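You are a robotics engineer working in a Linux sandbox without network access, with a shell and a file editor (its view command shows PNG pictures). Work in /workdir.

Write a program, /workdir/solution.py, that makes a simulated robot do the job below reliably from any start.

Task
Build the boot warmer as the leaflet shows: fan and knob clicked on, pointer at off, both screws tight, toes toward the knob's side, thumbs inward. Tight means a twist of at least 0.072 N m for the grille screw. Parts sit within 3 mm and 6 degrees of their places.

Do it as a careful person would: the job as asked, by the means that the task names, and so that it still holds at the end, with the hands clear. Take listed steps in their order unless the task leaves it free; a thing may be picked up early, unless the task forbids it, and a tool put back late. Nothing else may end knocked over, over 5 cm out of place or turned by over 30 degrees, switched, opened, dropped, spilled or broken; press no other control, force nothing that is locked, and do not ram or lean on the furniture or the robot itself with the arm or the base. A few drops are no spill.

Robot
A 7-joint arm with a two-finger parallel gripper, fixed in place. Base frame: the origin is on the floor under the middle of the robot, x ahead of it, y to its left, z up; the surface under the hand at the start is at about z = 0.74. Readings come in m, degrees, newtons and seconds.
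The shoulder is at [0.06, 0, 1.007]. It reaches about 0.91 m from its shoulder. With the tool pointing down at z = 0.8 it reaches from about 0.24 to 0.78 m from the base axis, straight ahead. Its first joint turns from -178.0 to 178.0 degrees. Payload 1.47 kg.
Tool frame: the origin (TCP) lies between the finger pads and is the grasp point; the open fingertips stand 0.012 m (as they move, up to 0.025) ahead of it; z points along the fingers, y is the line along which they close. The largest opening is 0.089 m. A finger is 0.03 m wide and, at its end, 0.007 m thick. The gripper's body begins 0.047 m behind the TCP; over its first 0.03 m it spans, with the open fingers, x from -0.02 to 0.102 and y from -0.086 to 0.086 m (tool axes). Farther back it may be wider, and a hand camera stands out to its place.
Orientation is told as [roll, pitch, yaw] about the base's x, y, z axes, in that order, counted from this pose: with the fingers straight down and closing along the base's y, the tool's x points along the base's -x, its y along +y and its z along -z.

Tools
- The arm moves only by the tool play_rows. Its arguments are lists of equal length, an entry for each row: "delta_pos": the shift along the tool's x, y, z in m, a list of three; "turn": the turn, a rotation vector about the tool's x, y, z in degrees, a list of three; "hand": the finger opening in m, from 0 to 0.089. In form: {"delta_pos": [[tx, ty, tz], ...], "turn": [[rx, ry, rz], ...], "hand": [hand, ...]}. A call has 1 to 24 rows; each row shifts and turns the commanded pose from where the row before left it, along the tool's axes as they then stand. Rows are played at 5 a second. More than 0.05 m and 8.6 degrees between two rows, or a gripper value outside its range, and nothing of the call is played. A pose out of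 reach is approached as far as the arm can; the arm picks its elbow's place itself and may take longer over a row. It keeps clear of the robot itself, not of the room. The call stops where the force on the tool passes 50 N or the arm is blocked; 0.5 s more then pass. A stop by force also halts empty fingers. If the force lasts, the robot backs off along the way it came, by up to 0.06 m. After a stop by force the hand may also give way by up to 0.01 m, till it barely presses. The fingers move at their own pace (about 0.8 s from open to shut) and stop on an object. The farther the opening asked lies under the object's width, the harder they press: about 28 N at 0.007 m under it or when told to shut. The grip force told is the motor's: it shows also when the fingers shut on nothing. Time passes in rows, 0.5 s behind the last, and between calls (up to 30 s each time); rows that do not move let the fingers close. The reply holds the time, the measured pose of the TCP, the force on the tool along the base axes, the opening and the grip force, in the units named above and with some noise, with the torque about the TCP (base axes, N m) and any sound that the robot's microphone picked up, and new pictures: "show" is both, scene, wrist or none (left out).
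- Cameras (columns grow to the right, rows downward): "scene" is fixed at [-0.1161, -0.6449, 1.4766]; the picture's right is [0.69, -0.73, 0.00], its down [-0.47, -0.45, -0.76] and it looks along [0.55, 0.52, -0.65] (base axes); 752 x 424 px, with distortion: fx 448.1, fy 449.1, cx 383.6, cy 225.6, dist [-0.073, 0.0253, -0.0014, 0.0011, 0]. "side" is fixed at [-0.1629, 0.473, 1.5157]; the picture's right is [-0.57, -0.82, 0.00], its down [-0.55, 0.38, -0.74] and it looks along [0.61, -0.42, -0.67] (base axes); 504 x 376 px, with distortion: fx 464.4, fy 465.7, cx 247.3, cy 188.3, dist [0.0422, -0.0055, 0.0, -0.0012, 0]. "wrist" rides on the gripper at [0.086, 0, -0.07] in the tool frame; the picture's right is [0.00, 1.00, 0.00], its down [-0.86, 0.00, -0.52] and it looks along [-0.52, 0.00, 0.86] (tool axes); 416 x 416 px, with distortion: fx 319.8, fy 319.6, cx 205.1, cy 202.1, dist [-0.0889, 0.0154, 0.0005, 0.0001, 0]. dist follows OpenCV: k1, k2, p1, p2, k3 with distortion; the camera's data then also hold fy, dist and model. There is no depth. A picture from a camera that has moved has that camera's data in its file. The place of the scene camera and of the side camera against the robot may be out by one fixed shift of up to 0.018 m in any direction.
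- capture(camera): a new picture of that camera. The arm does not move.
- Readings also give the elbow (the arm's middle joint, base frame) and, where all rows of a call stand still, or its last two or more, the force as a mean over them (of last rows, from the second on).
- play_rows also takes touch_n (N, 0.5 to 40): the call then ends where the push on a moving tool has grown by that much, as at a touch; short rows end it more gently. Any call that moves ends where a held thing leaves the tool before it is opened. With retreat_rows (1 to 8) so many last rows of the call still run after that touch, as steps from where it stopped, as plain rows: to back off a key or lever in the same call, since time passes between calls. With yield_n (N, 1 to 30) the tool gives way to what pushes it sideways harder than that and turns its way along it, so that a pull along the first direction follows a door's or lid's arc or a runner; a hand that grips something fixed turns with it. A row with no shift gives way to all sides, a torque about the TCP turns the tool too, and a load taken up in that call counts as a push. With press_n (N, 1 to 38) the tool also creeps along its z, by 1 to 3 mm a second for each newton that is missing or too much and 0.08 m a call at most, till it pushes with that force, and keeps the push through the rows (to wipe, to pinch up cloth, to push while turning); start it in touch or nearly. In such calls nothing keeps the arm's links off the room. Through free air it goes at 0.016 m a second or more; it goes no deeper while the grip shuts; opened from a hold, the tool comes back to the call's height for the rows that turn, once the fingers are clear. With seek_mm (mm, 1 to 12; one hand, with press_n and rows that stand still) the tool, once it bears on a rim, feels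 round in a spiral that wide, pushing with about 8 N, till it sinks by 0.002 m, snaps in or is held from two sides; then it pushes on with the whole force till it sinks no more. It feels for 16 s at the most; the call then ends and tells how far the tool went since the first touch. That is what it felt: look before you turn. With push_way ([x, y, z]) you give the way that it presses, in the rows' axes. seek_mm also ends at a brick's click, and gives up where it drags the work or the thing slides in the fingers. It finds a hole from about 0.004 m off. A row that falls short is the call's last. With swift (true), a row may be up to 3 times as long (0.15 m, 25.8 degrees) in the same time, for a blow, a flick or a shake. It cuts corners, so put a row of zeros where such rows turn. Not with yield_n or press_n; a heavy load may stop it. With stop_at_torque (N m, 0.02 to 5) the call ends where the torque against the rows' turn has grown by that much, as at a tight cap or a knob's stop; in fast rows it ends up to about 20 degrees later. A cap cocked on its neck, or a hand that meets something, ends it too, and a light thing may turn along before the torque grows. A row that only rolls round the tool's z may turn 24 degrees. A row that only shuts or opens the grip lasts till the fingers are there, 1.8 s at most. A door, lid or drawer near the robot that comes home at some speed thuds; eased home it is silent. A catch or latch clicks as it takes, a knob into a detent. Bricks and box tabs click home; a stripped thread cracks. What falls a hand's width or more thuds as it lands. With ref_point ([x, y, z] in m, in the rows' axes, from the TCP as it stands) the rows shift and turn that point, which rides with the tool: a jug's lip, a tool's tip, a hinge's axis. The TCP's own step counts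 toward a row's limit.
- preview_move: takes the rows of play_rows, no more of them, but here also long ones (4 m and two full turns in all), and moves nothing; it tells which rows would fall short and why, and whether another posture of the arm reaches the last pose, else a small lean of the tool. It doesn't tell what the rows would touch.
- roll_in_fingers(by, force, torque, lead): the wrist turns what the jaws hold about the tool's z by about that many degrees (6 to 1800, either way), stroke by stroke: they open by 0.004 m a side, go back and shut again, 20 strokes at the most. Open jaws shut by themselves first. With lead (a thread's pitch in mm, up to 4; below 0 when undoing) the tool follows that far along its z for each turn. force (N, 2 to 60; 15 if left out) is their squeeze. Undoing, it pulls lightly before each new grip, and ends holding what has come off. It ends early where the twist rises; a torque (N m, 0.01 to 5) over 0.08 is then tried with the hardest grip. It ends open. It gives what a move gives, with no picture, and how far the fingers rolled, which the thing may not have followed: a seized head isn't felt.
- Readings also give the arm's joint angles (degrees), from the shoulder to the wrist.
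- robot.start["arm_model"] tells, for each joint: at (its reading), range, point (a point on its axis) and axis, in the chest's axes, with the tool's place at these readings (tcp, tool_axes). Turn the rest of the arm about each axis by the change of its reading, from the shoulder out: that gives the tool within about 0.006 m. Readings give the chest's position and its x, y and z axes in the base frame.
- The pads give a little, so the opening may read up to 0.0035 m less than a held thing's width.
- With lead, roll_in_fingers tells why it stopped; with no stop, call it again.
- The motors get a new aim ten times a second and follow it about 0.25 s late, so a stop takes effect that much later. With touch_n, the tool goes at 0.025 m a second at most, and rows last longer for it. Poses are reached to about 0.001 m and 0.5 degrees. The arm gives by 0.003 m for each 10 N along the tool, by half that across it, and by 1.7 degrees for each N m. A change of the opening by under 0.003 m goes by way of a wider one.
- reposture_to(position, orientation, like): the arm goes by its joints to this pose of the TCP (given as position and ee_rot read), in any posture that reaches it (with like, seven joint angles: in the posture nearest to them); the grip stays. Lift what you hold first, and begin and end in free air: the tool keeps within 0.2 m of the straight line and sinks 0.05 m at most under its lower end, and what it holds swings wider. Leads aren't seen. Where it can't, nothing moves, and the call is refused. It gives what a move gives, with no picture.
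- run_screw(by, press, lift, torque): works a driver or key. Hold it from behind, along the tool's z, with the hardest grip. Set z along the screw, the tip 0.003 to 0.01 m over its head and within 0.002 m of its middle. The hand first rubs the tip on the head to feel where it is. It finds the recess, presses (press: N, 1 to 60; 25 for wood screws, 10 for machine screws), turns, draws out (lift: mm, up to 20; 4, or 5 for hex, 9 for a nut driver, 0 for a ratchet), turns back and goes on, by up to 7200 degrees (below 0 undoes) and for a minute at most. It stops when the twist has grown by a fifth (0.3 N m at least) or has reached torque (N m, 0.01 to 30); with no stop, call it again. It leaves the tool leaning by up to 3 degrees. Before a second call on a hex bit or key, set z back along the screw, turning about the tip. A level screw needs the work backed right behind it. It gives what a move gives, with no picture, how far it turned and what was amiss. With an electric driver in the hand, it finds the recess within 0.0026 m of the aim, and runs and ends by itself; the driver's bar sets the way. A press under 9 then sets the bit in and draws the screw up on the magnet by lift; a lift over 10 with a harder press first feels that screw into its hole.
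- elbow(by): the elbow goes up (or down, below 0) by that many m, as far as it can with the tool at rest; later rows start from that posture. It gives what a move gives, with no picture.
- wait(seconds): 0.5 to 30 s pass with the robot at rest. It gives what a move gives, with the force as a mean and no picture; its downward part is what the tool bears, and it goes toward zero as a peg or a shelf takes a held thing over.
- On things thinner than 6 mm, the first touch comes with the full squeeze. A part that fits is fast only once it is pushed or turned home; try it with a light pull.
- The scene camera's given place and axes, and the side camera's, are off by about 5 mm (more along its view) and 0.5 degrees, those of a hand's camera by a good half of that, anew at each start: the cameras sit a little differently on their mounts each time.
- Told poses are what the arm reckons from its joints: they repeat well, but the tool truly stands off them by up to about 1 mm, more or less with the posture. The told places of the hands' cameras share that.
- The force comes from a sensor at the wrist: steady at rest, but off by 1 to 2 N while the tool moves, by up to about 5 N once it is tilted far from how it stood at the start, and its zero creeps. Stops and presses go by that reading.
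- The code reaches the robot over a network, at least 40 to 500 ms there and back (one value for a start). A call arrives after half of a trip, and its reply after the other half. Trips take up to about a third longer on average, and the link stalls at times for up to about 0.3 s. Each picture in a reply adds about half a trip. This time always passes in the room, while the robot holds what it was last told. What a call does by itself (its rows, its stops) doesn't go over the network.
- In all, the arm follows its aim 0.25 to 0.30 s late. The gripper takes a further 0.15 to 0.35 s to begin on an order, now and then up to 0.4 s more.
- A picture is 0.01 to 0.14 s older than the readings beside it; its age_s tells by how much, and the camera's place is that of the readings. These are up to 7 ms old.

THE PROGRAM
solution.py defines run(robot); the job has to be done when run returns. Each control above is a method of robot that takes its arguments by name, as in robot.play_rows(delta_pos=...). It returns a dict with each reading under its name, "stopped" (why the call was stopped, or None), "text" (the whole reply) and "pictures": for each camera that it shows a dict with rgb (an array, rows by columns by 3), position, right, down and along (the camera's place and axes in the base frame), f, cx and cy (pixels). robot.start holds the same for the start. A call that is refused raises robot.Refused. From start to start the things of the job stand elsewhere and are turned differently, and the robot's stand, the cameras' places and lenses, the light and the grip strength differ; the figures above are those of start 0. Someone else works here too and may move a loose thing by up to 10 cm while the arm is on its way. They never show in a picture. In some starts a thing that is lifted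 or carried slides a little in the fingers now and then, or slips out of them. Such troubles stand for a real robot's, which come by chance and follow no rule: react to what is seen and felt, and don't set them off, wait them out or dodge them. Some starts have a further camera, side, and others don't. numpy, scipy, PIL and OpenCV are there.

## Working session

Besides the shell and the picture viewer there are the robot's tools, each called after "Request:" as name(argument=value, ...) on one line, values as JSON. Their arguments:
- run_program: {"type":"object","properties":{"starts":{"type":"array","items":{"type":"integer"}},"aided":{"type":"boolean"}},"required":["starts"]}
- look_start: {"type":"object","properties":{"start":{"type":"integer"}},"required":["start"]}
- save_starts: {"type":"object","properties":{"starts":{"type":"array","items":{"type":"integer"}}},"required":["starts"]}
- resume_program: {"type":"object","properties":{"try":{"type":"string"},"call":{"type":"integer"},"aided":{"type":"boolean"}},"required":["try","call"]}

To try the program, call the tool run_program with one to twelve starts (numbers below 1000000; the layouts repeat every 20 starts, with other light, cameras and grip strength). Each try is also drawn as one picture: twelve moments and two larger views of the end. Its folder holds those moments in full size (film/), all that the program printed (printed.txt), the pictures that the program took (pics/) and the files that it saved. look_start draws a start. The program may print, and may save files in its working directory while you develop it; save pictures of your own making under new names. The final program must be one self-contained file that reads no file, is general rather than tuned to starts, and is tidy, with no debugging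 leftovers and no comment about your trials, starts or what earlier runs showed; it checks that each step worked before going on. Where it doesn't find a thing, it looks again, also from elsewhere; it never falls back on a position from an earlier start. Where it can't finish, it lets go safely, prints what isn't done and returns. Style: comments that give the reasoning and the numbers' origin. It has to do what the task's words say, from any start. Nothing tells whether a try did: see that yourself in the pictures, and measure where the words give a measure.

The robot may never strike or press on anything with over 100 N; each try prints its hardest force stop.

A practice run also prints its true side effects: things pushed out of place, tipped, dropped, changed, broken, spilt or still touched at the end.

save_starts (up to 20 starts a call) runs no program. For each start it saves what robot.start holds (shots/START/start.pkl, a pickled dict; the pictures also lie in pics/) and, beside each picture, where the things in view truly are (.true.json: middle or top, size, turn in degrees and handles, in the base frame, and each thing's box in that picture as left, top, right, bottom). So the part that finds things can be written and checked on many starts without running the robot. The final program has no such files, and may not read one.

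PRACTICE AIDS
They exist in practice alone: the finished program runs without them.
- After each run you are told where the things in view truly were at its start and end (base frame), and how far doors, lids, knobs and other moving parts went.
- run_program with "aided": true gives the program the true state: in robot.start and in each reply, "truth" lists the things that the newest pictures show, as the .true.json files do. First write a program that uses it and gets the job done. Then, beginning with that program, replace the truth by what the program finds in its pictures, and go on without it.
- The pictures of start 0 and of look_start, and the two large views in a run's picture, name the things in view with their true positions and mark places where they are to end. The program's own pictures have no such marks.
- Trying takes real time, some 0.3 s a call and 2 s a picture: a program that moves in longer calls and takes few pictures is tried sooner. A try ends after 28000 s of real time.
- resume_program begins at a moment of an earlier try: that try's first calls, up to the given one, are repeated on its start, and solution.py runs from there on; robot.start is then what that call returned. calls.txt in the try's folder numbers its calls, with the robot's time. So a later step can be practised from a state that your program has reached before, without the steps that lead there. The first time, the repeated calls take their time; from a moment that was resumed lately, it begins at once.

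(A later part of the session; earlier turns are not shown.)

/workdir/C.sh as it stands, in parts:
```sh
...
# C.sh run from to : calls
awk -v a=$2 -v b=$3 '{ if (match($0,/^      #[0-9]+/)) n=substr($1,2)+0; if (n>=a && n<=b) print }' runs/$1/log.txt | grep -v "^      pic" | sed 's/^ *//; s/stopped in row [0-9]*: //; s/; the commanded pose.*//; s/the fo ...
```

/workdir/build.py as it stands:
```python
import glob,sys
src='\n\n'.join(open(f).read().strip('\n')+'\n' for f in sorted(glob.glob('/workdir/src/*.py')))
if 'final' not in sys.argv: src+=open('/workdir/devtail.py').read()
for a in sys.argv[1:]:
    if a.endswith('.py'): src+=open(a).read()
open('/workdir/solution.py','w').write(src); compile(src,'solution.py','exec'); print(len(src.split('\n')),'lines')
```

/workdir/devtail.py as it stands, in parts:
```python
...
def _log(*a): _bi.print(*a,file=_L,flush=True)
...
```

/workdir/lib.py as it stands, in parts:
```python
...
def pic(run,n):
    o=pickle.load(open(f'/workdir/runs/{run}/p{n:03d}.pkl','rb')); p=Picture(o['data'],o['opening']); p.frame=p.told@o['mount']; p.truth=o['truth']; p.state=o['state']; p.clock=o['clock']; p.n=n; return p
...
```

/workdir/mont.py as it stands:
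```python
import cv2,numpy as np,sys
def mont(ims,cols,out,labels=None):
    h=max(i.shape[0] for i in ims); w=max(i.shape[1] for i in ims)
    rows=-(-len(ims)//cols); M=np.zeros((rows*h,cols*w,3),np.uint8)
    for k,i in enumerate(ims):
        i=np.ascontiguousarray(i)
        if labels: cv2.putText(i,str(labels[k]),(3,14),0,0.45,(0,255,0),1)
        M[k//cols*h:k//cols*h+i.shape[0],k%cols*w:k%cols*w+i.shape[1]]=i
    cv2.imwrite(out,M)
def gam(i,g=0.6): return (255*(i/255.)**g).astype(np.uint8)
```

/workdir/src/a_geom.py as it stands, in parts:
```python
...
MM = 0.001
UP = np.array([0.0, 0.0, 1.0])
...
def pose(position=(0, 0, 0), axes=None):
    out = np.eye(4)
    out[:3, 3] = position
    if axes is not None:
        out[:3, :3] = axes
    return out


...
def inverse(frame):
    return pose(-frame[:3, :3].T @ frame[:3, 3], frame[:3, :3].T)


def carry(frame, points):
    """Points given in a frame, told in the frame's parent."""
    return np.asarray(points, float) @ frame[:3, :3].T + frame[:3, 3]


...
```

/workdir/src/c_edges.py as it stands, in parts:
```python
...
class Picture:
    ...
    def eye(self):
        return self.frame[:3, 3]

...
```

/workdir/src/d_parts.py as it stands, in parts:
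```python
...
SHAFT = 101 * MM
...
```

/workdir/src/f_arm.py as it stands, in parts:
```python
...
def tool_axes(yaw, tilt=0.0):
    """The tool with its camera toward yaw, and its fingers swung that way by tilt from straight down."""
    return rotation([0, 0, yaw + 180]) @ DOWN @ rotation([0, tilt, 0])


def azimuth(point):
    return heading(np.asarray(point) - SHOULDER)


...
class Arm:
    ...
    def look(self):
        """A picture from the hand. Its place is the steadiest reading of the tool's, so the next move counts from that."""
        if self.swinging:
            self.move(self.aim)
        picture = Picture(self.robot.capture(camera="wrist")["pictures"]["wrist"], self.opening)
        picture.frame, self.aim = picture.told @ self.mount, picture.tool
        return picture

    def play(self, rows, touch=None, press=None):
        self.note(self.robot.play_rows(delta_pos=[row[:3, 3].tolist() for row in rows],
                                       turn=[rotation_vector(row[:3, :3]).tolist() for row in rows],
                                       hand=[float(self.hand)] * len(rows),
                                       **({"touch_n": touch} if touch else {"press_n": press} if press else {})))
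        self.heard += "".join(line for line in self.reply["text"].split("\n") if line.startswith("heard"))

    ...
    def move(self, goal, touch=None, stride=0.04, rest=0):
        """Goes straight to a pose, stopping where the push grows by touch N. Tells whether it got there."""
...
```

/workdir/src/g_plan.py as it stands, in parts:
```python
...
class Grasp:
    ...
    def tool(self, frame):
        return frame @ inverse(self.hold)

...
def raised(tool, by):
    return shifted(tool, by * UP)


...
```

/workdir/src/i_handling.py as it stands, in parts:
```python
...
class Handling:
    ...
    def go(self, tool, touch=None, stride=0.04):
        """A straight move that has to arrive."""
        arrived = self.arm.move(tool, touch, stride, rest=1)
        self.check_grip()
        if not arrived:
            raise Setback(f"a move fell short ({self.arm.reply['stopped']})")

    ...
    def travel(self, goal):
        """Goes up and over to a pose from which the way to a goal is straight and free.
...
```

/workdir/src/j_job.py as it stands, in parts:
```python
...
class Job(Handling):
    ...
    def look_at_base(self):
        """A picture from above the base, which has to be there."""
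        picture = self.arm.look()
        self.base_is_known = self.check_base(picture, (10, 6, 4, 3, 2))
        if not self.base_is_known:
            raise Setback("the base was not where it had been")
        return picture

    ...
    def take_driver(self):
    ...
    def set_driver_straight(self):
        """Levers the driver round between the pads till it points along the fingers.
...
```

```bash
cd /workdir; grep -n "touched" runs/033_start3/log.txt | head; awk '/touched/{c++} c==1' runs/033_start3/log.txt | grep -v "picture" | sed -n 1,46p | sed 's/stopped in row/row/; s/the force on the tool changed.*/force/; s/the torque.*/torque/' | cut -c7-150
```

```text
42:touched
111:touched
d
#225 play5  t322 p[0.4842, 0.0992, 0.982] [0.1, 0.2, -122.2] F[0.2, 0.7, 2.2] Tz0.0 op31.6/26.0 q7 -45 
#226 play8  t324 p[0.4841, 0.0994, 0.9816] [-0.1, -0.1, 58.0] F[-0.5, -0.1, 3.2] Tz0.01 op31.6/26.4 q7 134 
#227 play13  t328 p[0.4843, 0.0995, 0.9854] [0.0, 0.1, -32.2] F[-0.1, 0.3, -0.7] Tz0.0 op31.6/26.3 q7 -134 
#229 play3 T2 t330 p[0.4845, 0.0995, 0.9818] [0.0, 0.1, -32.2] F[-0.5, 0.1, 0.6] Tz0.0 op31.6/26.1 q7 -134 ["row 3: force
#230 play5  t331 p[0.484, 0.0995, 0.9816] [0.1, 0.2, -122.2] F[0.1, 0.5, 2.1] Tz-0.01 op31.6/26.6 q7 -45 
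#231 play8  t334 p[0.4842, 0.0993, 0.9811] [0.0, 0.0, 58.0] F[-0.6, 0.8, 4.7] Tz0.0 op31.6/26.1 q7 134 
#232 play13  t337 p[0.4841, 0.0998, 0.9837] [0.1, -0.1, -32.1] F[-0.5, 0.3, -1.0] Tz0.0 op31.6/26.2 q7 -134 
#234 play3 T2 t339 p[0.484, 0.0999, 0.9811] [0.1, -0.1, -32.2] F[-0.6, -0.1, 0.3] Tz0.0 op31.6/26.1 q7 -134 ["row 3: force
#235 play5  t340 p[0.4841, 0.0998, 0.9809] [0.1, 0.1, -122.5] F[-0.5, 0.4, 2.7] Tz-0.01 op31.6/26.6 q7 -44 
#236 play8  t343 p[0.4847, 0.0999, 0.9804] [0.0, 0.2, 57.7] F[-0.4, 0.7, 4.2] Tz0.0 op31.6/26.6 q7 134 
#237 play13  t346 p[0.484, 0.0997, 0.9831] [0.1, 0.1, -32.2] F[-0.2, 0.2, -0.8] Tz0.0 op31.6/25.9 q7 -134 
#239 play3 T2 t348 p[0.4846, 0.0997, 0.976] [0.2, 0.0, -31.8] F[0.0, 0.0, 0.4] Tz0.0 op31.6/25.7 q7 -135 ["row 3: force
#240 play5  t350 p[0.4844, 0.0995, 0.9758] [0.2, 0.1, -122.3] F[0.1, 0.6, 3.0] Tz0.0 op31.6/25.2 q7 -45 
#241 play8  t352 p[0.4843, 0.0999, 0.9755] [0.1, 0.0, 57.9] F[-0.6, 1.4, 4.4] Tz0.0 op31.6/25.6 q7 134 
#242 play13  t356 p[0.4837, 0.0999, 0.9784] [0.1, -0.3, -32.1] F[-0.4, 0.1, -0.4] Tz-0.01 op31.6/25.6 q7 -134 
#244 play3 T2 t357 p[0.4843, 0.1001, 0.9754] [0.1, -0.1, -32.2] F[-0.1, 0.5, 0.2] Tz0.0 op31.6/25.3 q7 -134 ["row 3: force
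#245 play5  t359 p[0.4844, 0.0994, 0.9751] [0.1, 0.1, -122.2] F[0.3, -0.8, 2.6] Tz-0.01 op31.6/25.6 q7 -45 
#246 play8  t361 p[0.4844, 0.1003, 0.9747] [0.0, 0.2, 57.8] F[-0.4, 0.2, 4.3] Tz0.01 op31.6/25.4 q7 134 
#247 play13  t365 p[0.4843, 0.0994, 0.9776] [0.1, 0.0, -32.3] F[-0.1, 0.2, -0.6] Tz0.0 op31.6/25.7 q7 -134 
#249 play3 T2 t366 p[0.4845, 0.0997, 0.9747] [0.2, 0.0, -31.8] F[0.0, 0.2, 0.3] Tz0.0 op31.6/25.7 q7 -135 ["row 3: force
#250 play5  t368 p[0.4844, 0.0996, 0.9745] [0.2, 0.0, -122.2] F[-0.1, 0.1, 3.1] Tz0.0 op31.6/25.4 q7 -45 
#251 play8  t370 p[0.4846, 0.1, 0.9741] [0.1, 0.1, 57.8] F[-0.2, 0.0, 3.9] Tz0.01 op31.6/25.4 q7 134 
#252 play13  t374 p[0.4843, 0.1001, 0.977] [0.1, 0.0, -32.1] F[-0.2, -0.1, -0.7] Tz0.0 op31.6/25.2 q7 -135 
#254 play3 T2 t375 p[0.4844, 0.0997, 0.9749] [0.2, -0.1, -32.2] F[0.4, 0.3, -0.9] Tz0.0 op31.6/25.5 q7 -134 ["row 3: force
#255 play5  t377 p[0.484, 0.0996, 0.9742] [0.3, 0.0, -121.7] F[-0.1, 0.5, -0.1] Tz0.01 op31.6/25.3 q7 -45 
#256 play8  t379 p[0.4837, 0.1003, 0.9737] [-0.2, 0.1, 58.2] F[-0.3, 0.3, 3.2] Tz0.0 op31.6/25.9 q7 134 
#257 play13  t383 p[0.4835, 0.0995, 0.9773] [0.0, -0.3, -32.1] F[-0.2, 0.0, -0.7] Tz0.0 op31.6/25.3 q7 -134 
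#259 play3 T2 t384 p[0.4839, 0.1003, 0.9735] [0.1, -0.3, -32.2] F[-0.3, 0.6, 0.2] Tz0.0 op31.6/25.7 q7 -134 ["row 3: force
#260 play5  t386 p[0.4843, 0.0992, 0.9735] [0.2, 0.1, -122.2] F[-0.1, 0.4, 2.3] Tz0.0 op31.6/25.7 q7 -45 
#261 play8  t389 p[0.4844, 0.1, 0.973] [0.0, 0.1, 57.9] F[-1.2, 1.0, 4.3] Tz0.0 op31.6/25.7 q7 134 
#262 play13  t392 p[0.4842, 0.0995, 0.9763] [0.0, -0.1, -32.1] F[-0.2, 0.2, -0.6] Tz0.0 op31.6/25.2 q7 -135 
#264 play3 T2 t394 p[0.4844, 0.0998, 0.9728] [0.1, -0.1, -32.2] F[-0.3, 0.6, 0.0] Tz0.01 op31.6/25.4 q7 -134 ["row 3: force
#265 play5  t396 p[0.4846, 0.0996, 0.9728] [0.1, 0.0, -122.2] F[0.4, 0.2, 2.9] Tz0.06 op31.6/26.0 q7 -45 
#266 play8  t397 p[0.4846, 0.0999, 0.9727] [0.2, -0.1, -131.3] F[0.3, 0.4, 1.9] Tz-0.03 op31.6/25.5 q7 -36 ['row 2: torque
s 8
#267 play1  t398 p[0.4845, 0.0998, 0.9727] [0.2, 0.0, -133.3] F[-0.7, -0.2, 2.9] Tz0.0 op31.6/25.8 q7 -34 
#268 play1  t399 p[0.4845, 0.0999, 0.9727] [0.2, 0.0, -135.3] F[0.2, 0.2, -0.3] Tz0.0 op31.6/25.9 q7 -32 
#269 play1  t400 p[0.4847, 0.1, 0.9727] [0.2, 0.0, -137.0] F[0.6, 0.6, -0.6] Tz0.0 op31.6/25.8 q7 -30 
#270 play2  t401 p[0.4849, 0.1002, 0.9934] [0.2, 0.0, -137.0] F[-0.2, 0.1, -0.9] Tz-0.01 op31.6/26.0 q7 -30 
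271] >>> tightened: screw
#272 play2  t402 p[0.4848, 0.1002, 1.039] [0.2, 0.0, -137.0] F[-0.2, 0.1, -1.2] Tz0.0 op31.6/25.3 q7 -30 
#273 repo  t404 p[0.5652, 0.1912, 1.0393] [-0.1, 0.0, -90.0] F[0.0, 0.0, -1.0] Tz-0.01 op31.6/25.7 q7 -69 
#274 play1  t405 p[0.5649, 0.1913, 1.0396] [-0.1, 0.1, -90.1] F[0.1, 0.2, -0.9] Tz0.0 op31.6/26.4 q7 -69 
e 0.90 d[-0.0, -0.2, 0.0] r[0.0, 0.0, -0.0] (513.4,99.4,795.0;-90.1)
#276 play2  t406 p[0.5638, 0.1905, 1.01] [-0.1, 0.1, -90.1] F[-0.1, 0.2, -0.8] Tz0.0 op31.6/25.6 q7 -69 
```

```bash
cd /workdir; sed -n 30,42p runs/033_start3/log.txt | cut -c7-150; echo ...; awk '/touched/{c++} c==2' runs/033_start3/log.txt | grep -v "picture\|play13\|play5" | sed -n 1,40p | sed 's/stopped in row/row/; s/the force on the tool changed.*/force/; s/the torque.*/torque/' | cut -c1-150; cat runs/033_start3/printed.txt | tail -5; grep -n "sitting\|true" runs/033_start3/log.txt | cut -c1-120 | head -30
```

```text
#214 play2  t305 p[0.565, 0.1992, 0.9463] [0.3, -5.1, -90.2] F[0.0, -1.3, -1.1] Tz0.0 op31.6/26.5 q7 -63 
#215 play2  t306 p[0.565, 0.2094, 0.9468] [0.3, -0.1, -90.2] F[-0.2, -1.6, -0.9] Tz-0.01 op31.6/27.2 q7 -65 
#216 play2  t307 p[0.565, 0.1979, 0.9467] [0.2, 0.2, -90.2] F[-0.5, -0.3, -0.9] Tz-0.01 op31.6/26.1 q7 -67 
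#217 play3  t308 p[0.5647, 0.1979, 0.9966] [0.0, 0.1, -90.2] F[0.1, 0.2, -0.9] Tz0.0 op31.6/26.6 q7 -67 
#218 play2  t310 p[0.5644, 0.1977, 1.0386] [-0.1, 0.1, -90.2] F[0.0, 0.5, -1.0] Tz0.0 op31.6/26.9 q7 -67 
#219 repo  t312 p[0.4848, 0.0999, 1.0394] [-0.1, 0.0, -166.5] F[-0.2, 0.2, -0.9] Tz0.0 op31.6/26.4 q7 -1 
#220 play2  t313 p[0.485, 0.0995, 1.0044] [-0.1, 0.0, -166.6] F[0.0, 0.3, -0.9] Tz0.0 op31.6/26.2 q7 -1 
picture 4
e 0.98 d[0.6, -0.3, 0.0] r[0.0, 0.0, -0.1] (513.6,99.4,795.0;-90.1)
#222 play2  t314 p[0.4838, 0.0994, 0.9881] [-0.1, 0.0, -167.1] F[-0.1, 0.3, -0.5] Tz0.0 op31.6/26.1 q7 -0 
#223 play18  t319 p[0.4841, 0.0994, 0.9879] [0.1, -0.1, -32.1] F[-0.1, 0.3, -0.7] Tz0.0 op31.6/25.9 q7 -134 
#224 play9 T2 t320 p[0.4841, 0.0997, 0.9833] [0.1, -0.1, -32.2] F[-0.6, 0.5, 0.8] Tz0.0 op31.6/26.2 q7 -134 ["stopped in row 4: the force on the
d
...
touched
      #290 play8  t432 p[0.5725, 0.098, 0.9801] [0.1, -0.3, 55.6] F[0.0, -0.6, 3.9] Tz0.0 op31.6/26.0 q7 134 
      #293 play3 T2 t437 p[0.5722, 0.0993, 0.98] [-0.1, 0.2, -34.1] F[0.0, 0.2, -0.1] Tz0.0 op31.6/25.7 q7 -134 ["row 3: force
      #295 play8  t441 p[0.5723, 0.0991, 0.9793] [0.0, 0.0, 55.4] F[0.1, -0.2, 3.6] Tz-0.01 op31.6/26.1 q7 135 
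      #298 play3 T2 t446 p[0.572, 0.0999, 0.9773] [0.2, 0.0, -34.5] F[0.0, 0.2, 0.3] Tz0.0 op31.6/25.1 q7 -133 ["row 3: force
      #300 play8  t451 p[0.5727, 0.099, 0.9767] [0.0, -0.1, 55.5] F[-0.1, -0.8, 3.6] Tz0.0 op31.6/25.4 q7 134 
      #303 play3 T2 t456 p[0.5721, 0.0998, 0.9766] [0.0, 0.1, -34.5] F[0.0, 0.1, 0.4] Tz0.0 op31.6/24.9 q7 -133 ["row 3: force
      #305 play8  t460 p[0.5722, 0.0998, 0.9762] [-0.1, 0.1, 55.6] F[-0.3, -0.3, 3.6] Tz0.01 op31.6/25.6 q7 135 
      #308 play3 T2 t465 p[0.5718, 0.0997, 0.976] [0.0, 0.1, -34.4] F[-0.1, 0.1, 0.0] Tz0.0 op31.6/25.4 q7 -133 ["row 3: force
      #310 play8  t469 p[0.5721, 0.0995, 0.9755] [-0.2, 0.0, 55.5] F[-0.6, -0.1, 3.8] Tz0.0 op31.6/24.5 q7 135 
      #313 play3 T2 t474 p[0.5724, 0.0994, 0.9716] [0.1, 0.0, -34.6] F[-0.1, 0.2, 0.1] Tz0.0 op31.6/25.0 q7 -133 ["row 3: force
      #315 play8  t478 p[0.5732, 0.0999, 0.9707] [-0.5, -0.5, 55.6] F[2.0, -0.5, 2.6] Tz0.02 op31.6/25.6 q7 135 
      #318 play3 T2 t483 p[0.5722, 0.1001, 0.9714] [-0.2, 0.1, -34.1] F[0.1, 0.2, 0.0] Tz0.01 op31.6/24.5 q7 -133 ["row 3: force
      #320 play8  t487 p[0.5724, 0.0996, 0.9707] [-0.2, -0.1, 55.3] F[0.7, -0.4, 3.0] Tz0.0 op31.6/25.5 q7 135 
      #323 play3 T2 t492 p[0.5719, 0.0994, 0.9703] [0.0, -0.1, -34.6] F[-0.1, 0.1, -0.1] Tz0.0 op31.6/25.3 q7 -132 ["row 3: force
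      #325 play8  t496 p[0.5722, 0.0992, 0.9698] [-0.1, -0.1, 55.6] F[-0.1, 0.1, 3.6] Tz0.01 op31.6/25.4 q7 135 
      #328 play3 T2 t502 p[0.5714, 0.1002, 0.9686] [-0.1, 0.3, -34.5] F[-0.3, 0.4, -1.0] Tz0.0 op31.6/25.3 q7 -133 ["row 3: force
      #330 play8  t506 p[0.5725, 0.0989, 0.9664] [-0.3, 0.1, 56.1] F[1.1, -1.1, 1.3] Tz0.05 op31.6/25.5 q7 134 
      #333 play3 T2 t511 p[0.5714, 0.1004, 0.9685] [0.1, 0.1, -34.4] F[0.1, 0.6, -1.2] Tz-0.01 op31.6/25.3 q7 -133 ["row 3: force
      #335 play8  t515 p[0.5726, 0.0989, 0.9659] [-0.2, 0.2, 55.9] F[1.2, -0.8, -0.2] Tz0.01 op31.6/25.4 q7 135 
      #338 play3 T2 t520 p[0.5718, 0.0999, 0.9686] [0.1, 0.0, -34.5] F[-0.1, 0.2, -1.0] Tz0.0 op31.6/25.1 q7 -133 ["row 3: force
      #340 play8  t524 p[0.5722, 0.0995, 0.9655] [-0.5, 0.2, 55.7] F[1.0, -0.8, -0.7] Tz0.01 op31.6/25.4 q7 135 
      #343 play3 T2 t529 p[0.5719, 0.0997, 0.9656] [-0.1, 0.3, -34.5] F[-0.4, 0.5, -0.1] Tz0.01 op31.6/24.9 q7 -132 ["row 3: force
      #345 play8  t533 p[0.5735, 0.099, 0.9655] [-0.6, -0.2, 55.3] F[1.3, -0.4, 5.0] Tz0.01 op31.6/24.8 q7 135 
      #348 play3 T2 t538 p[0.5721, 0.0994, 0.9657] [-0.1, 0.4, -34.6] F[-0.3, 0.3, 0.0] Tz0.01 op31.6/25.1 q7 -133 ["row 3: force
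      #350 play8  t542 p[0.5731, 0.0987, 0.9657] [-0.7, -0.4, 55.4] F[1.4, -0.7, 4.9] Tz0.02 op31.6/24.9 q7 135 
      #353 play3 T2 t547 p[0.5721, 0.0999, 0.9659] [0.0, 0.4, -34.1] F[0.1, 0.4, -0.3] Tz0.0 op31.6/25.2 q7 -133 ["row 3: force
strokes 12
      #354 play1  t548 p[0.5721, 0.0999, 0.9659] [0.0, 0.3, -36.2] F[-0.2, 0.0, -0.2] Tz0.0 op31.6/25.0 q7 -131 
      #355 play1  t549 p[0.5721, 0.0999, 0.9659] [-0.1, 0.3, -38.4] F[0.2, 0.1, -0.3] Tz0.0 op31.6/25.2 q7 -129 
      #356 play1  t550 p[0.5721, 0.0999, 0.9659] [-0.1, 0.3, -40.1] F[0.0, 0.2, -0.1] Tz0.0 op31.6/25.5 q7 -127 
      #357 play2  t551 p[0.5715, 0.0997, 0.9853] [-0.1, 0.3, -40.1] F[-0.1, 0.4, -0.9] Tz0.0 op31.6/25.3 q7 -127 
[551 #358] >>> tightened: screw
      #359 play2  t553 p[0.5717, 0.0999, 1.0398] [-0.1, 0.3, -40.1] F[-0.4, 0.6, -0.9] Tz0.01 op31.6/25.2 q7 -128 
      #360 repo  t555 p[0.321, 0.0799, 0.9904] [0.1, 45.1, -92.3] F[0.4, 0.7, -0.9] Tz0.03 op31.6/25.2 q7 -119 
      #361 play4  t556 p[0.3204, 0.0804, 0.8809] [0.1, 45.0, -92.2] F[0.0, 0.6, -0.8] Tz-0.01 op31.6/25.3 q7 -134 
      #362 play9 T1.5 t559 p[0.3213, 0.0802, 0.855] [0.1, 45.0, -92.2] F[0.0, 0.8, -0.9] Tz-0.01 op31.6/25.1 q7 -139 
      #363 play2  t560 p[0.3211, 0.0738, 0.856] [-0.2, 41.3, -92.5] F[0.1, 0.7, 2.5] Tz0.03 op31.6/25.3 q7 -135 
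      #364 play2  t561 p[0.3206, 0.0683, 0.8493] [0.0, 36.7, -92.4] F[0.0, 0.6, 2.1] Tz0.0 op31.6/24.7 q7 -132 
      #365 play2  t562 p[0.3205, 0.0637, 0.8426] [0.2, 32.1, -92.2] F[-0.1, -0.3, 2.4] Tz0.04 op31.6/25.6 q7 -129 
```

```bash
cd /workdir; grep -B1 "driver lean" runs/038_start42/log.txt | grep -v "^--" | paste - - | sed 's/  */ /g' | tr '\n' ';'; echo; grep -B1 "driver lean" runs/038_start43/log.txt | grep -v "^--" | paste - - | sed 's/  */ /g; s/cpu.*//' | tr '\n' ';'; python3 - <<'E'
from lib import *
import re
def ns(run):
    L=open(f'runs/{run}/log.txt').read(); return [int(a) for a in re.findall(r'picture (\d+)\n(?:.*true-held.*\n)?   driver lean',L)]
n=ns('038_start42'); n=n[:4]+n[-2:]+[n[-1]+1,n[-1]+5]
mont([gam(pic('038_start42',i).rgb,0.7)[...,::-1].copy() for i in n],4,'v/a.png',n)
E
```

```text
 picture 59	 driver lean -2.0 G 22 cpu 0.1; picture 62	 driver lean 0.0 G 16 cpu 0.3; picture 65	 driver lean -4.0 G 12 cpu 0.2; picture 68	 driver lean -10.0 G 10 cpu 0.2; picture 71	 driver lean -12.0 G 10 cpu 0.2; picture 74	 driver lean -12.0 G 10 cpu 0.2; picture 77	 driver lean -13.0 G 8 cpu 0.3; picture 92	 driver lean -16.0 G 8 cpu 0.2;
 picture 91	 driver lean -2.0 G 22 ; picture 94	 driver lean -1.0 G 16 ; picture 97	 driver lean -1.0 G 16 ; picture 100	 driver lean -2.0 G 14 ; picture 103	 driver lean -3.0 G 14 ; picture 106	 driver lean -3.0 G 14 ; picture 109	 driver lean -4.0 G 14 ; picture 112	 driver lean -4.0 G 10 ; picture 114	 driver lean -5.0 G 10 ;Traceback (most recent call last):
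  File "<stdin>", line 6, in <module>
  File "/workdir/lib.py", line 29, in pic
    o=pickle.load(open(f'/workdir/runs/{run}/p{n:03d}.pkl','rb')); p=Picture(o['data'],o['opening']); p.frame=p.told@o['mount']; p.truth=o['truth']; p.state=o['state']; p.clock=o['clock']; p.n=n; return p
                  ~~~~^^^^^^^^^^^^^^^^^^^^^^^^^^^^^^^^^^^^^^^^^^
FileNotFoundError: [Errno 2] No such file or directory: '/workdir/runs/038_start42/p093.pkl'
```

View /workdir/v/a.png

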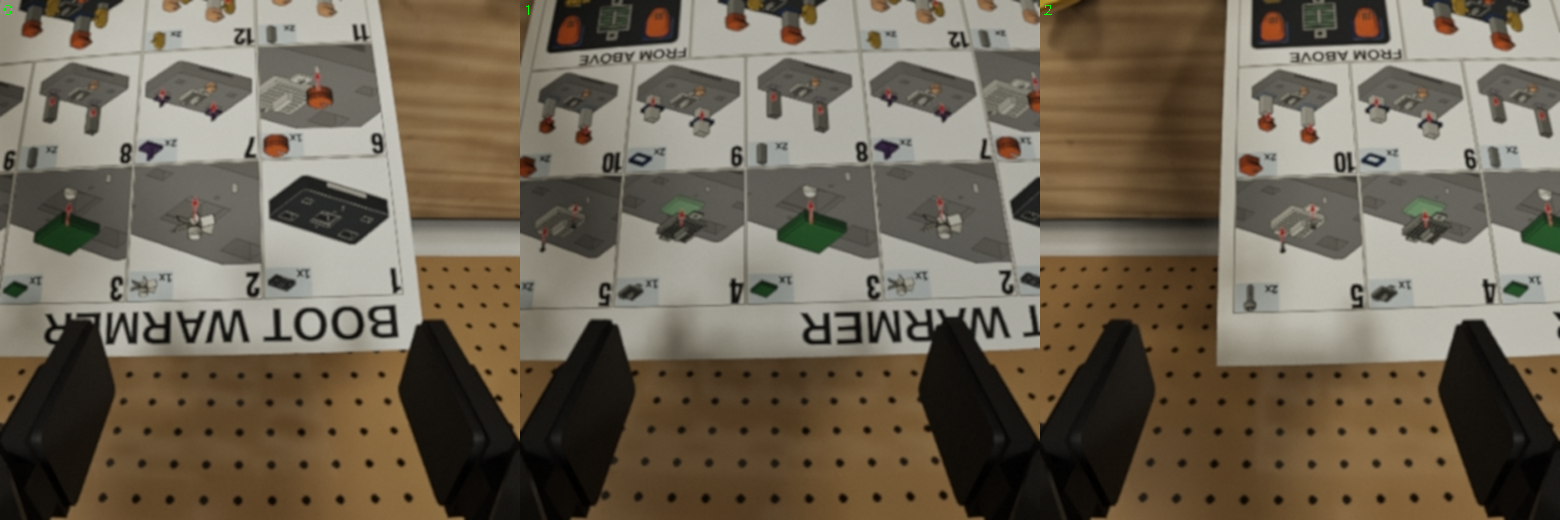

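```bash
cd /workdir; python3 - <<'E'
from lib import *
n=[59,62,65,68,77,78,91,92]
mont([gam(pic('038_start42',i).rgb,0.7)[...,::-1].copy() for i in n],4,'v/a.png',n)
E
grep -n "picture 77" runs/038_start42/log.txt; awk '/picture 77/{f=1} f' runs/038_start42/log.txt | head -16 | cut -c1-170
```

```text
520:      picture 77
      picture 77
   driver lean -13.0 G 8 cpu 0.3
[1102 #405] >>> setback: the screwdriver did not come straight
      #406 play1  t1103 p[0.3995, 0.4691, 1.0243] [0.0, 0.0, -45.2] F[-0.4, -0.5, -0.3] Tz0.01 op31.2/24.2 q7 -80 
      #407 repo  t1104 p[0.3808, 0.4888, 1.0255] [0.0, 0.0, -45.3] F[-0.1, -0.3, -0.8] Tz0.01 op31.2/24.1 q7 -77 
      #408 play1  t1105 p[0.3798, 0.4895, 1.0249] [0.0, 0.0, -45.2] F[-0.4, 0.0, -0.7] Tz0.01 op31.2/24.8 q7 -77 
      picture 78
   base 1.00 d[0.8, -0.0, 0.0] r[0.0, 0.0, -0.0] (432.5,363.3,795.0;-45.3)
      #410 play2  t1106 p[0.3805, 0.4887, 0.9961] [-0.1, 0.0, -45.2] F[-0.3, -0.4, -0.5] Tz0.01 op31.2/24.0 q7 -77 
      #411 play3 T4 t1109 p[0.3805, 0.4889, 0.953] [0.0, 0.0, -45.2] F[-0.2, -0.2, 0.5] Tz0.01 op31.2/24.5 q7 -77 ["stopped in row 2: the force on the tool changed by as 
[1109 #411] >>> setback: a move fell short (stopped in row 2: the force on the tool changed by as much as was asked; the commanded pose now lies on the row's line, as far
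      #412 play2  t1111 p[0.3801, 0.4882, 1.0247] [-0.1, 0.0, -45.2] F[-0.2, -0.5, 0.0] Tz0.02 op31.2/24.8 q7 -77 
      #413 repo  t1112 p[0.3802, 0.4882, 1.0255] [0.0, 0.0, -45.2] F[-0.4, -0.3, -0.3] Tz0.0 op31.2/24.2 q7 -77 
      #414 play1  t1112 p[0.3803, 0.4882, 1.0254] [0.0, 0.0, -45.2] F[-0.2, -0.3, -0.5] Tz0.02 op31.2/24.7 q7 -77 
      picture 79
   base 1.00 d[-0.3, -0.3, 0.0] r[0.0, 0.0, -0.0] (432.1,363.3,795.0;-45.3)
```

View /workdir/v/a.png

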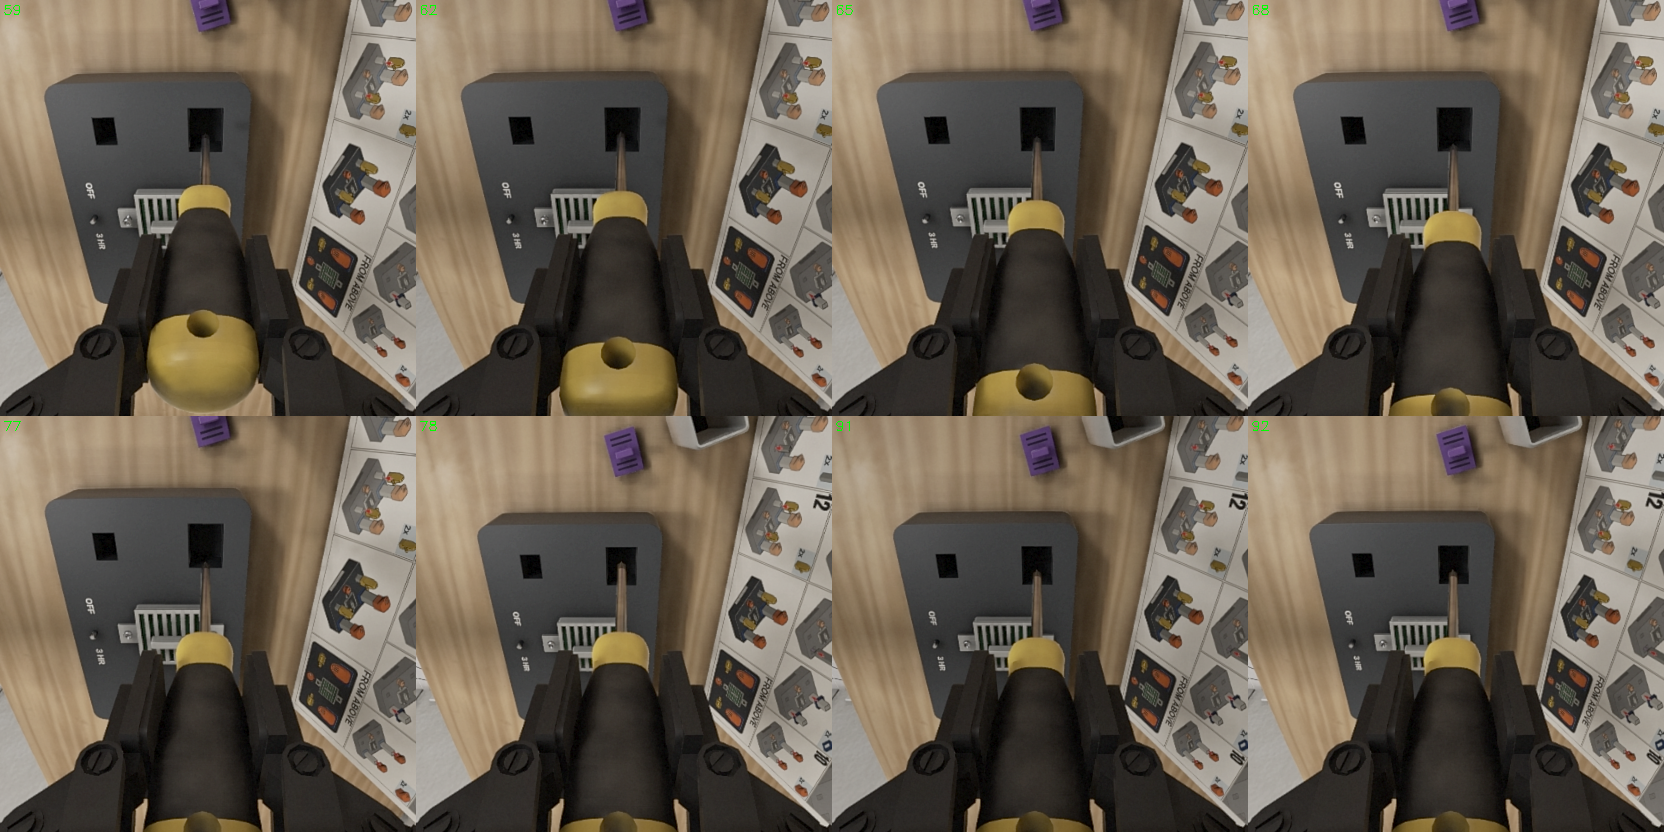

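```bash
cd /workdir; cat > drvpics.py <<'E'
from lib import *
import re
def ns(run):
    L=open(f'runs/{run}/log.txt').read(); return [int(a) for a in re.findall(r'picture (\d+)\n(?:.*true-held.*\n)?   driver lean',L)]
RUNS=['034_start21','034_start25','034_start26','034_start28','038_start40','038_start42','038_start43','038_start44']
if __name__=='__main__':
  ims=[];lab=[]
  for run in RUNS:
    n=ns(run)[0]
    for k in (0,1):
        p=pic(run,n+k); ims.append(cv2.resize(gam(p.rgb,0.7)[110:230,175:235,::-1].copy(),None,fx=3.4,fy=3.4,interpolation=cv2.INTER_CUBIC)); lab.append(run[-2:])
  mont(ims,8,'v/a.png',lab)
E
python3 drvpics.py; sed -n 150,317p src/c_edges.py
```

```text
class Mark:
    """A closed line on a level face. sign is 1 if it is darker inside, -1 if lighter, 0 if either."""

    def __init__(self, outline, sign=0, facing=1):
        self.ends = np.stack([outline, np.roll(outline, -1, 0)], 1)
        self.sign, self.facing = sign, facing
        self.middle, self.radius = outline.mean(0), np.linalg.norm(outline - outline.mean(0), axis=1).max()

    def edges(self, eye, spacing):
        points, ways, _ = along_edges(self.ends, spacing)
        return points, ways * self.facing, np.full(len(points), self.sign)


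class Shape:
    """A thing as convex solids, with marks drawn on them."""

    def __init__(self, solids, marks=()):
        self.solids, self.marks = list(solids), list(marks)
        self.corners = np.vstack([solid.corners for solid in self.solids])
        self.middle = (self.corners.min(0) + self.corners.max(0)) / 2
        self.radius = np.linalg.norm(self.corners - self.middle, axis=1).max()

    def hull(self):
        return Solid(self.corners)

    def skin(self):
        return np.vstack([solid.surface(np.clip(self.radius / 10, 2 * MM, 5 * MM)) for solid in self.solids])

    def distance(self, points):
        return np.min([solid.distance(points) for solid in self.solids], 0)

    def edges(self, eye, spacing):
        """Points on the outlines, sharp creases and marks seen from eye: points, directions, signs."""
        found = []
        for solid in self.solids:
            front = np.einsum("efk,ek->ef", solid.faces, eye - solid.ends[:, 0]) > 0
            sharp = np.einsum("ek,ek->e", solid.faces[:, 0], solid.faces[:, 1]) < 0.3
            ends = solid.ends[(front[:, 0] != front[:, 1]) | (front.all(1) & sharp)]
            points, ways, _ = along_edges(ends, spacing)
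            seen = np.ones(len(points), bool)
            for other in self.solids:
                if other is not solid:
                    seen &= ~other.hides(eye, points, 0.3 * MM)
            found.append((points[seen], ways[seen], np.zeros(seen.sum())))
        for mark in self.marks:
            if (eye[2] - mark.ends[0, 0, 2]) * mark.facing > 0.25 * np.linalg.norm(eye - mark.ends[0, 0]):
                points, ways, signs = mark.edges(eye, spacing)
                seen = np.ones(len(points), bool)
                for solid in self.solids:
                    seen &= ~solid.hides(eye, points + mark.facing * 0.3 * MM * UP, 0)
                found.append((points[seen], ways[seen], signs[seen]))
        return [np.concatenate(column) for column in zip(*found)]


class Tracing:
    """The edges that a picture shows on a thing, in the tool frame. It stands in for the thing's shape where only
    a change of pose is asked for: the shape then has to give no more than the edges' rough distances."""

    def __init__(self, picture, shape, frame, others):
        slopes = np.stack([cv2.Sobel(picture.opponent, -1, dx, 1 - dx, scale=1 / 8) for dx in (1, 0)], -1)
        strongest = np.take_along_axis(slopes, np.linalg.norm(slopes, axis=3).argmax(2)[..., None, None], 2)[:, :, 0]
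        lines = cv2.Canny(*[np.int16(10 * strongest[..., axis]) for axis in (0, 1)], 20, 30, L2gradient=True) * picture.clear
        pixels = np.argwhere(lines)[:, ::-1].astype(float)
        eye, rays = carry(inverse(frame), picture.eye), picture.rays(pixels) @ frame[:3, :3]
        depths = np.min([solid.entry(eye, eye + rays, 1.2 * MM) for solid in shape.solids], 0)
        seen = (depths < 1) & ~picture.screened(carry(frame, eye + depths[:, None] * rays), others, -MM)
        pixels, depths = pixels[seen], depths[seen, None] + 2 * MM
        normals = unit(picture.sample(strongest, pixels))
        before, mid, after = (np.linalg.norm(picture.sample(strongest, pixels + k * normals), axis=1) for k in (-1, 0, 1))
        pixels += normals * 0.5 * np.clip((before - after) / np.minimum(before - 2 * mid + after, -1e-6), -1, 1)[:, None]
        self.points, beside = (carry(inverse(picture.tool), picture.eye + depths * picture.rays(at))
                               for at in (pixels, pixels + normals[:, ::-1] * [1, -1]))
        self.ways, self.middle, self.radius = unit(beside - self.points), np.zeros(3), shape.radius

    def edges(self, eye, spacing):
        return self.points, self.ways, np.zeros(len(self.points))

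    def agreement(self, picture, frame):
        """The share of the edges that a picture bears out. Only those count that would show a slide between the pads."""
        edges = Edges(picture, self, frame, 2)
        agreed = np.minimum(2 * edges.weights, 1) * np.exp(-0.5 * (edges.offsets / 0.8) ** 2)
        return agreed @ np.abs(edges.normals[:, 1]) / max(np.abs(self.ways[:, 1]).sum(), 1)


class Edges:
    """A shape's edge points in one picture, each with the offset (px) to the edge that the picture shows there."""

    def __init__(self, picture, shape, frame, reach, others=()):
        eye = carry(inverse(frame), picture.eye)
        spacing = max(3.0 * np.linalg.norm(eye - shape.middle) / picture.focal[0], shape.radius / 60)
        points, ways, signs = shape.edges(eye, spacing)
        placed = carry(frame, points)
        pixels = picture.project(placed)
        along = picture.project(placed + 1e-4 * ways @ frame[:3, :3].T) - pixels
        use = np.all((pixels > 5) & (pixels < picture.size - 6), 1) & (np.linalg.norm(along, axis=1) > 1e-4)
        screens = [(other.solids, where, 1.5 * MM) for other, where in others if picture.overlap(shape, frame, other, where)]
        screens += [] if picture.tool is None else [(finger_solids(picture.opening), picture.tool, 0.6 * MM)]
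        for solids, where, swell in screens:
            back = inverse(where)
            for solid in solids:
                use &= ~solid.hides(carry(back, picture.eye), carry(back, placed), swell)
        self.picture, self.points, pixels, along = picture, points[use], pixels[use], unit(along[use])
        self.normals = np.stack([-along[:, 1], along[:, 0]], 1)

        steps = np.arange(-reach - 1.5, reach + 1.51, 0.5)
        grid = pixels[:, None] + steps[:, None] * self.normals[:, None]
        profile = sum(picture.sample(picture.opponent, grid + k * along[:, None]) for k in (-1, 0, 1)) / 3
        slope, steps = (profile[:, 3:] - profile[:, :-3]) / 1.5, (steps[3:] + steps[:-3]) / 2
        signs = signs[use, None]
        strength = np.where(signs == 0, np.linalg.norm(slope, axis=2), 2 * signs * slope[..., 0])
        left, mid, right = strength[:, :-2], strength[:, 1:-1], strength[:, 2:]
        # Of several edges the nearer is preferred, unless a farther one is much stronger.
        merit = np.sqrt(np.maximum(mid, 0)) * np.exp(-0.5 * (steps[1:-1] / reach) ** 2) * ((mid >= left) & (mid > right))
        best, rows = merit.argmax(1), np.arange(len(pixels))
        left, mid, right = left[rows, best], mid[rows, best], right[rows, best]
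        self.offsets = steps[best + 1] + 0.25 * np.clip((left - right) / np.minimum(left - 2 * mid + right, -1e-6), -1, 1)
        self.targets = pixels + self.offsets[:, None] * self.normals
        # Grain makes slopes of up to 2 grey levels per pixel; from 8 on an edge counts in full.
        self.weights = np.clip((mid - 2) / 6, 0, 1) * (merit[rows, best] > 0)

    def misses(self, frame):
        return np.einsum("nk,nk->n", self.picture.project(carry(frame, self.points)) - self.targets, self.normals)


FREE = np.eye(6)
LEVEL = FREE[[0, 1, 5]]  # the ways a thing can move on a level surface


def robust_step(misses, weights, count, scale, stiffness):
    """Gauss-Newton with Cauchy weights on misses(step); stiffness pulls each parameter toward no change."""
    step = np.zeros(count)
    rest = misses(step)
    slopes = np.stack([(misses(1e-5 * way) - rest) / 1e-5 for way in np.eye(count)], 1)
    for _ in range(6):
        weighted = slopes.T * (weights / (1 + ((rest + slopes @ step) / scale) ** 2))
        step = -np.linalg.solve(weighted @ slopes + np.diag(stiffness), weighted @ rest)
    return step


def borne_out(shape, frame, pictures, others=()):
    """The share of a shape's visible edge that the pictures bear out to within 1 px."""
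    edges = [Edges(picture, shape, frame, 2, others) for picture in pictures]
    agreed = np.concatenate([np.minimum(2 * e.weights, 1) * (np.abs(e.offsets) < 1) for e in edges])
    return agreed.mean() if len(agreed) else 0.0


def fit(shape, frame, pictures, freedom=LEVEL, reaches=(5, 3, 2, 2), others=()):
    """Moves a pose along the given freedoms till the shape's edges lie on those in the pictures.

    Gives the pose and the share of the shape's visible edge that the pictures bear out to within 1 px.
    """
    # What the edges leave undecided stays as it is: 10 mm or 0.5 rad cost as much as one pixel.
    stiffness = np.abs(freedom) @ np.array([1e4] * 3 + [4.0] * 3)
    for reach in reaches:
        edges = [Edges(picture, shape, frame, reach, others) for picture in pictures]
        weights = np.concatenate([e.weights for e in edges])
        if weights.sum() < 4:
            return frame, 0.0

        def misses(step):
            return np.concatenate([e.misses(nudged(frame, step @ freedom)) for e in edges])

        step = robust_step(misses, weights, len(freedom), max(0.5, reach / 4), stiffness)
        share = np.mean(np.minimum(2 * weights, 1) * (np.abs(misses(step)) < 1))
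        frame = nudged(frame, step @ freedom)
    return frame, share
```

View /workdir/v/a.png

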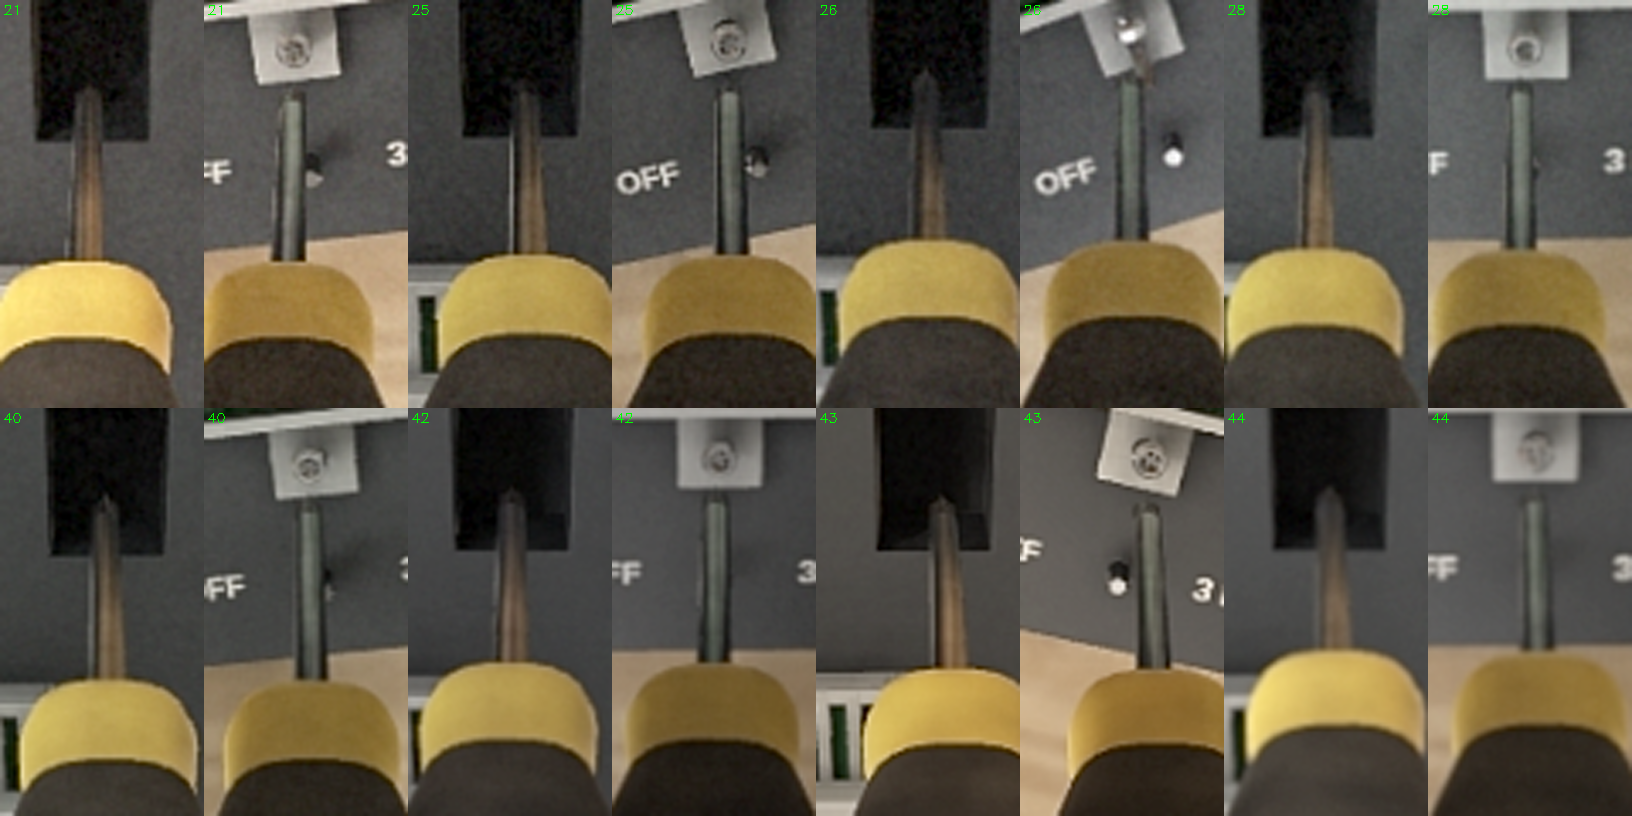

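```bash
cd /workdir; cat res.py; cat x_res.py | wc -l; ls runs/038_start40/at*.p | head -8; ls runs/038_start42/at*.p | head -8; grep -n "====" runs/038_start40/log.txt | head -8; grep "^23[0-9] " runs/038_start40/calls.txt | head
```

```text
"""res.py run call [patches]: builds solution.py that continues from the snapshot at<call>.p; prints the call to resume from"""
import sys,base64,zlib,subprocess,re,glob
run,call=sys.argv[1],int(sys.argv[2])
blob=base64.b64encode(zlib.compress(open(f'runs/{run}/at{call:04d}.p','rb').read())).decode()
calls=[int(m[1]) for m in re.finditer(r'^      #(\d+) ',open(f'runs/{run}/log.txt').read(),re.M) if int(m[1])<=call]
open('x_res.py','w').write(f'''
_BLOB={blob!r}
def _load(robot):
    import base64,zlib
    S=_pk.loads(zlib.decompress(base64.b64decode(_BLOB))); st=S['state']; r=_R(robot); now=robot.start; r.start=S['start']
    j=Job(r); j.arm.note(now); j.arm.aim=S['aim']; j.arm.hand=S['hand']; j.arm.mount=st['mount']; _N[0]={calls[-1]}
    K={{k.name:k for k in LOOSE_KINDS}}; b=Bench.__new__(Bench); b.base=Thing(BASE,st['base']); b.leaflet=Thing(LEAFLET,st['leaflet']); b.things=[]; b.bare=S['bare']; b.top=Solid(S['top'])
    for n,F,f in st['things']: t=Thing(K[n],F); t.fitted=f; b.things.append(t)
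    j.bench=b; j.planner=Planner(j.arm.chain,b); j.homes={{K[k]:v for k,v in S['homes'].items()}}
    for seat,d in zip(j.seats,S['done']):
        if d: seat.thing=min([t for t in b.things if t.kind is seat.kind],key=lambda t:apart(t.frame,b.base.frame@seat.frame))
    j.loose_screws=j.loose_screws[2-S['screws']:]
    return j
def _go_on(j):
    for seat in j.seats:
        if seat.kind is KNOB and j.loose_screws: j.attempt(j.tighten_screws,times=20); j.attempt(j.tidy)
        if not seat.thing: j.attempt(j.fit_part,seat)
def run(robot):
    try: _go_on(_load(robot))
    except Exception: _log(_tb.format_exc()); raise
''')
subprocess.run(['python3','build.py','x_res.py']+sys.argv[3:]); print('resume from call',calls[-1])
20
runs/038_start40/at0054.p
runs/038_start40/at0082.p
runs/038_start40/at0110.p
runs/038_start40/at0139.p
runs/038_start40/at0170.p
runs/038_start40/at0202.p
runs/038_start40/at0630.p
runs/038_start40/at0640.p
runs/038_start42/at0054.p
runs/038_start42/at0095.p
runs/038_start42/at0142.p
runs/038_start42/at0171.p
runs/038_start42/at0216.p
runs/038_start42/at0247.p
57:[64] ==== call 54 fit_part ['fan wheel']
98:[110] ==== call 82 fit_part ['filter pad']
139:[146] ==== call 110 fit_part ['grille']
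181:[182] ==== call 139 fit_part ['screw']
226:[224] ==== call 170 fit_part ['screw']
272:[263] ==== call 202 tighten_screws []
781:[1919] ==== call 630 tidy []
798:[1929] ==== call 640 fit_part ['knob']
230 300.4 s play_rows
231 301.6 s play_rows
232 301.8 s capture
233 303.1 s play_rows
234 305.6 s reposture_to
235 306.7 s play_rows
236 306.8 s capture
237 308.0 s play_rows
238 310.6 s play_rows
239 311.7 s play_rows
```

```bash
cd /workdir; cat > x_map.py <<'E'

def _go_on(j):
    j.planner.tried=[]; j.take_driver(); j.set_driver_straight(); seat=j.loose_screws[0]; a=j.arm; L=j.hold[2,3]+SHAFT
    def over(h,x=0,y=0,turn=0):
        point=carry(j.bench.base.frame,[seat.frame[0,3],seat.frame[1,3],h]); ax=tool_axes(azimuth(point)+turn)
        return pose(point+L*UP+ax@np.array([x,y,0])*MM,ax)
    def rep(tag,turn=0):
        a.play([np.eye(4)]*3); r=a.reply; o=over(0,turn=turn); tip=carry(inverse(o),carry(a.tool,L*UP))-L*UP
        _log('MAP',tag,np.round(tip*[1,1,-1]*1e3,1).tolist(),'F',np.round(o[:3,:3].T@r['mean force'],2).tolist(),'T',np.round(o[:3,:3].T@r['torque'],3).tolist())
    j.travel(over(0.04)); j.go(over(0.04)); j.look_at_base(); j.go(over(0.024)); _log(a.reply['text'])
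    a.move(over(0),touch=1,stride=0.6*MM); rep('first'); h=(a.tool[2,3]-over(0)[2,3])+4*MM
    for x,y in sorted(itertools.product(range(-3,4),repeat=2),key=lambda p:np.hypot(*p))[:37]:
        j.go(over(h,x,y)); rep(f'free {x} {y}')
        a.move(over(h-6.5*MM,x,y),touch=1,stride=0.3*MM); rep(f'down {x} {y}')
        if (x,y)==(0,0): a.look()
        a.move(raised(a.aim,5*MM))
    j.go(over(h+5*MM)); a.look()
E
python3 res.py 038_start40 202 x_map.py
```

```text
2561 lines
resume from call 201
```

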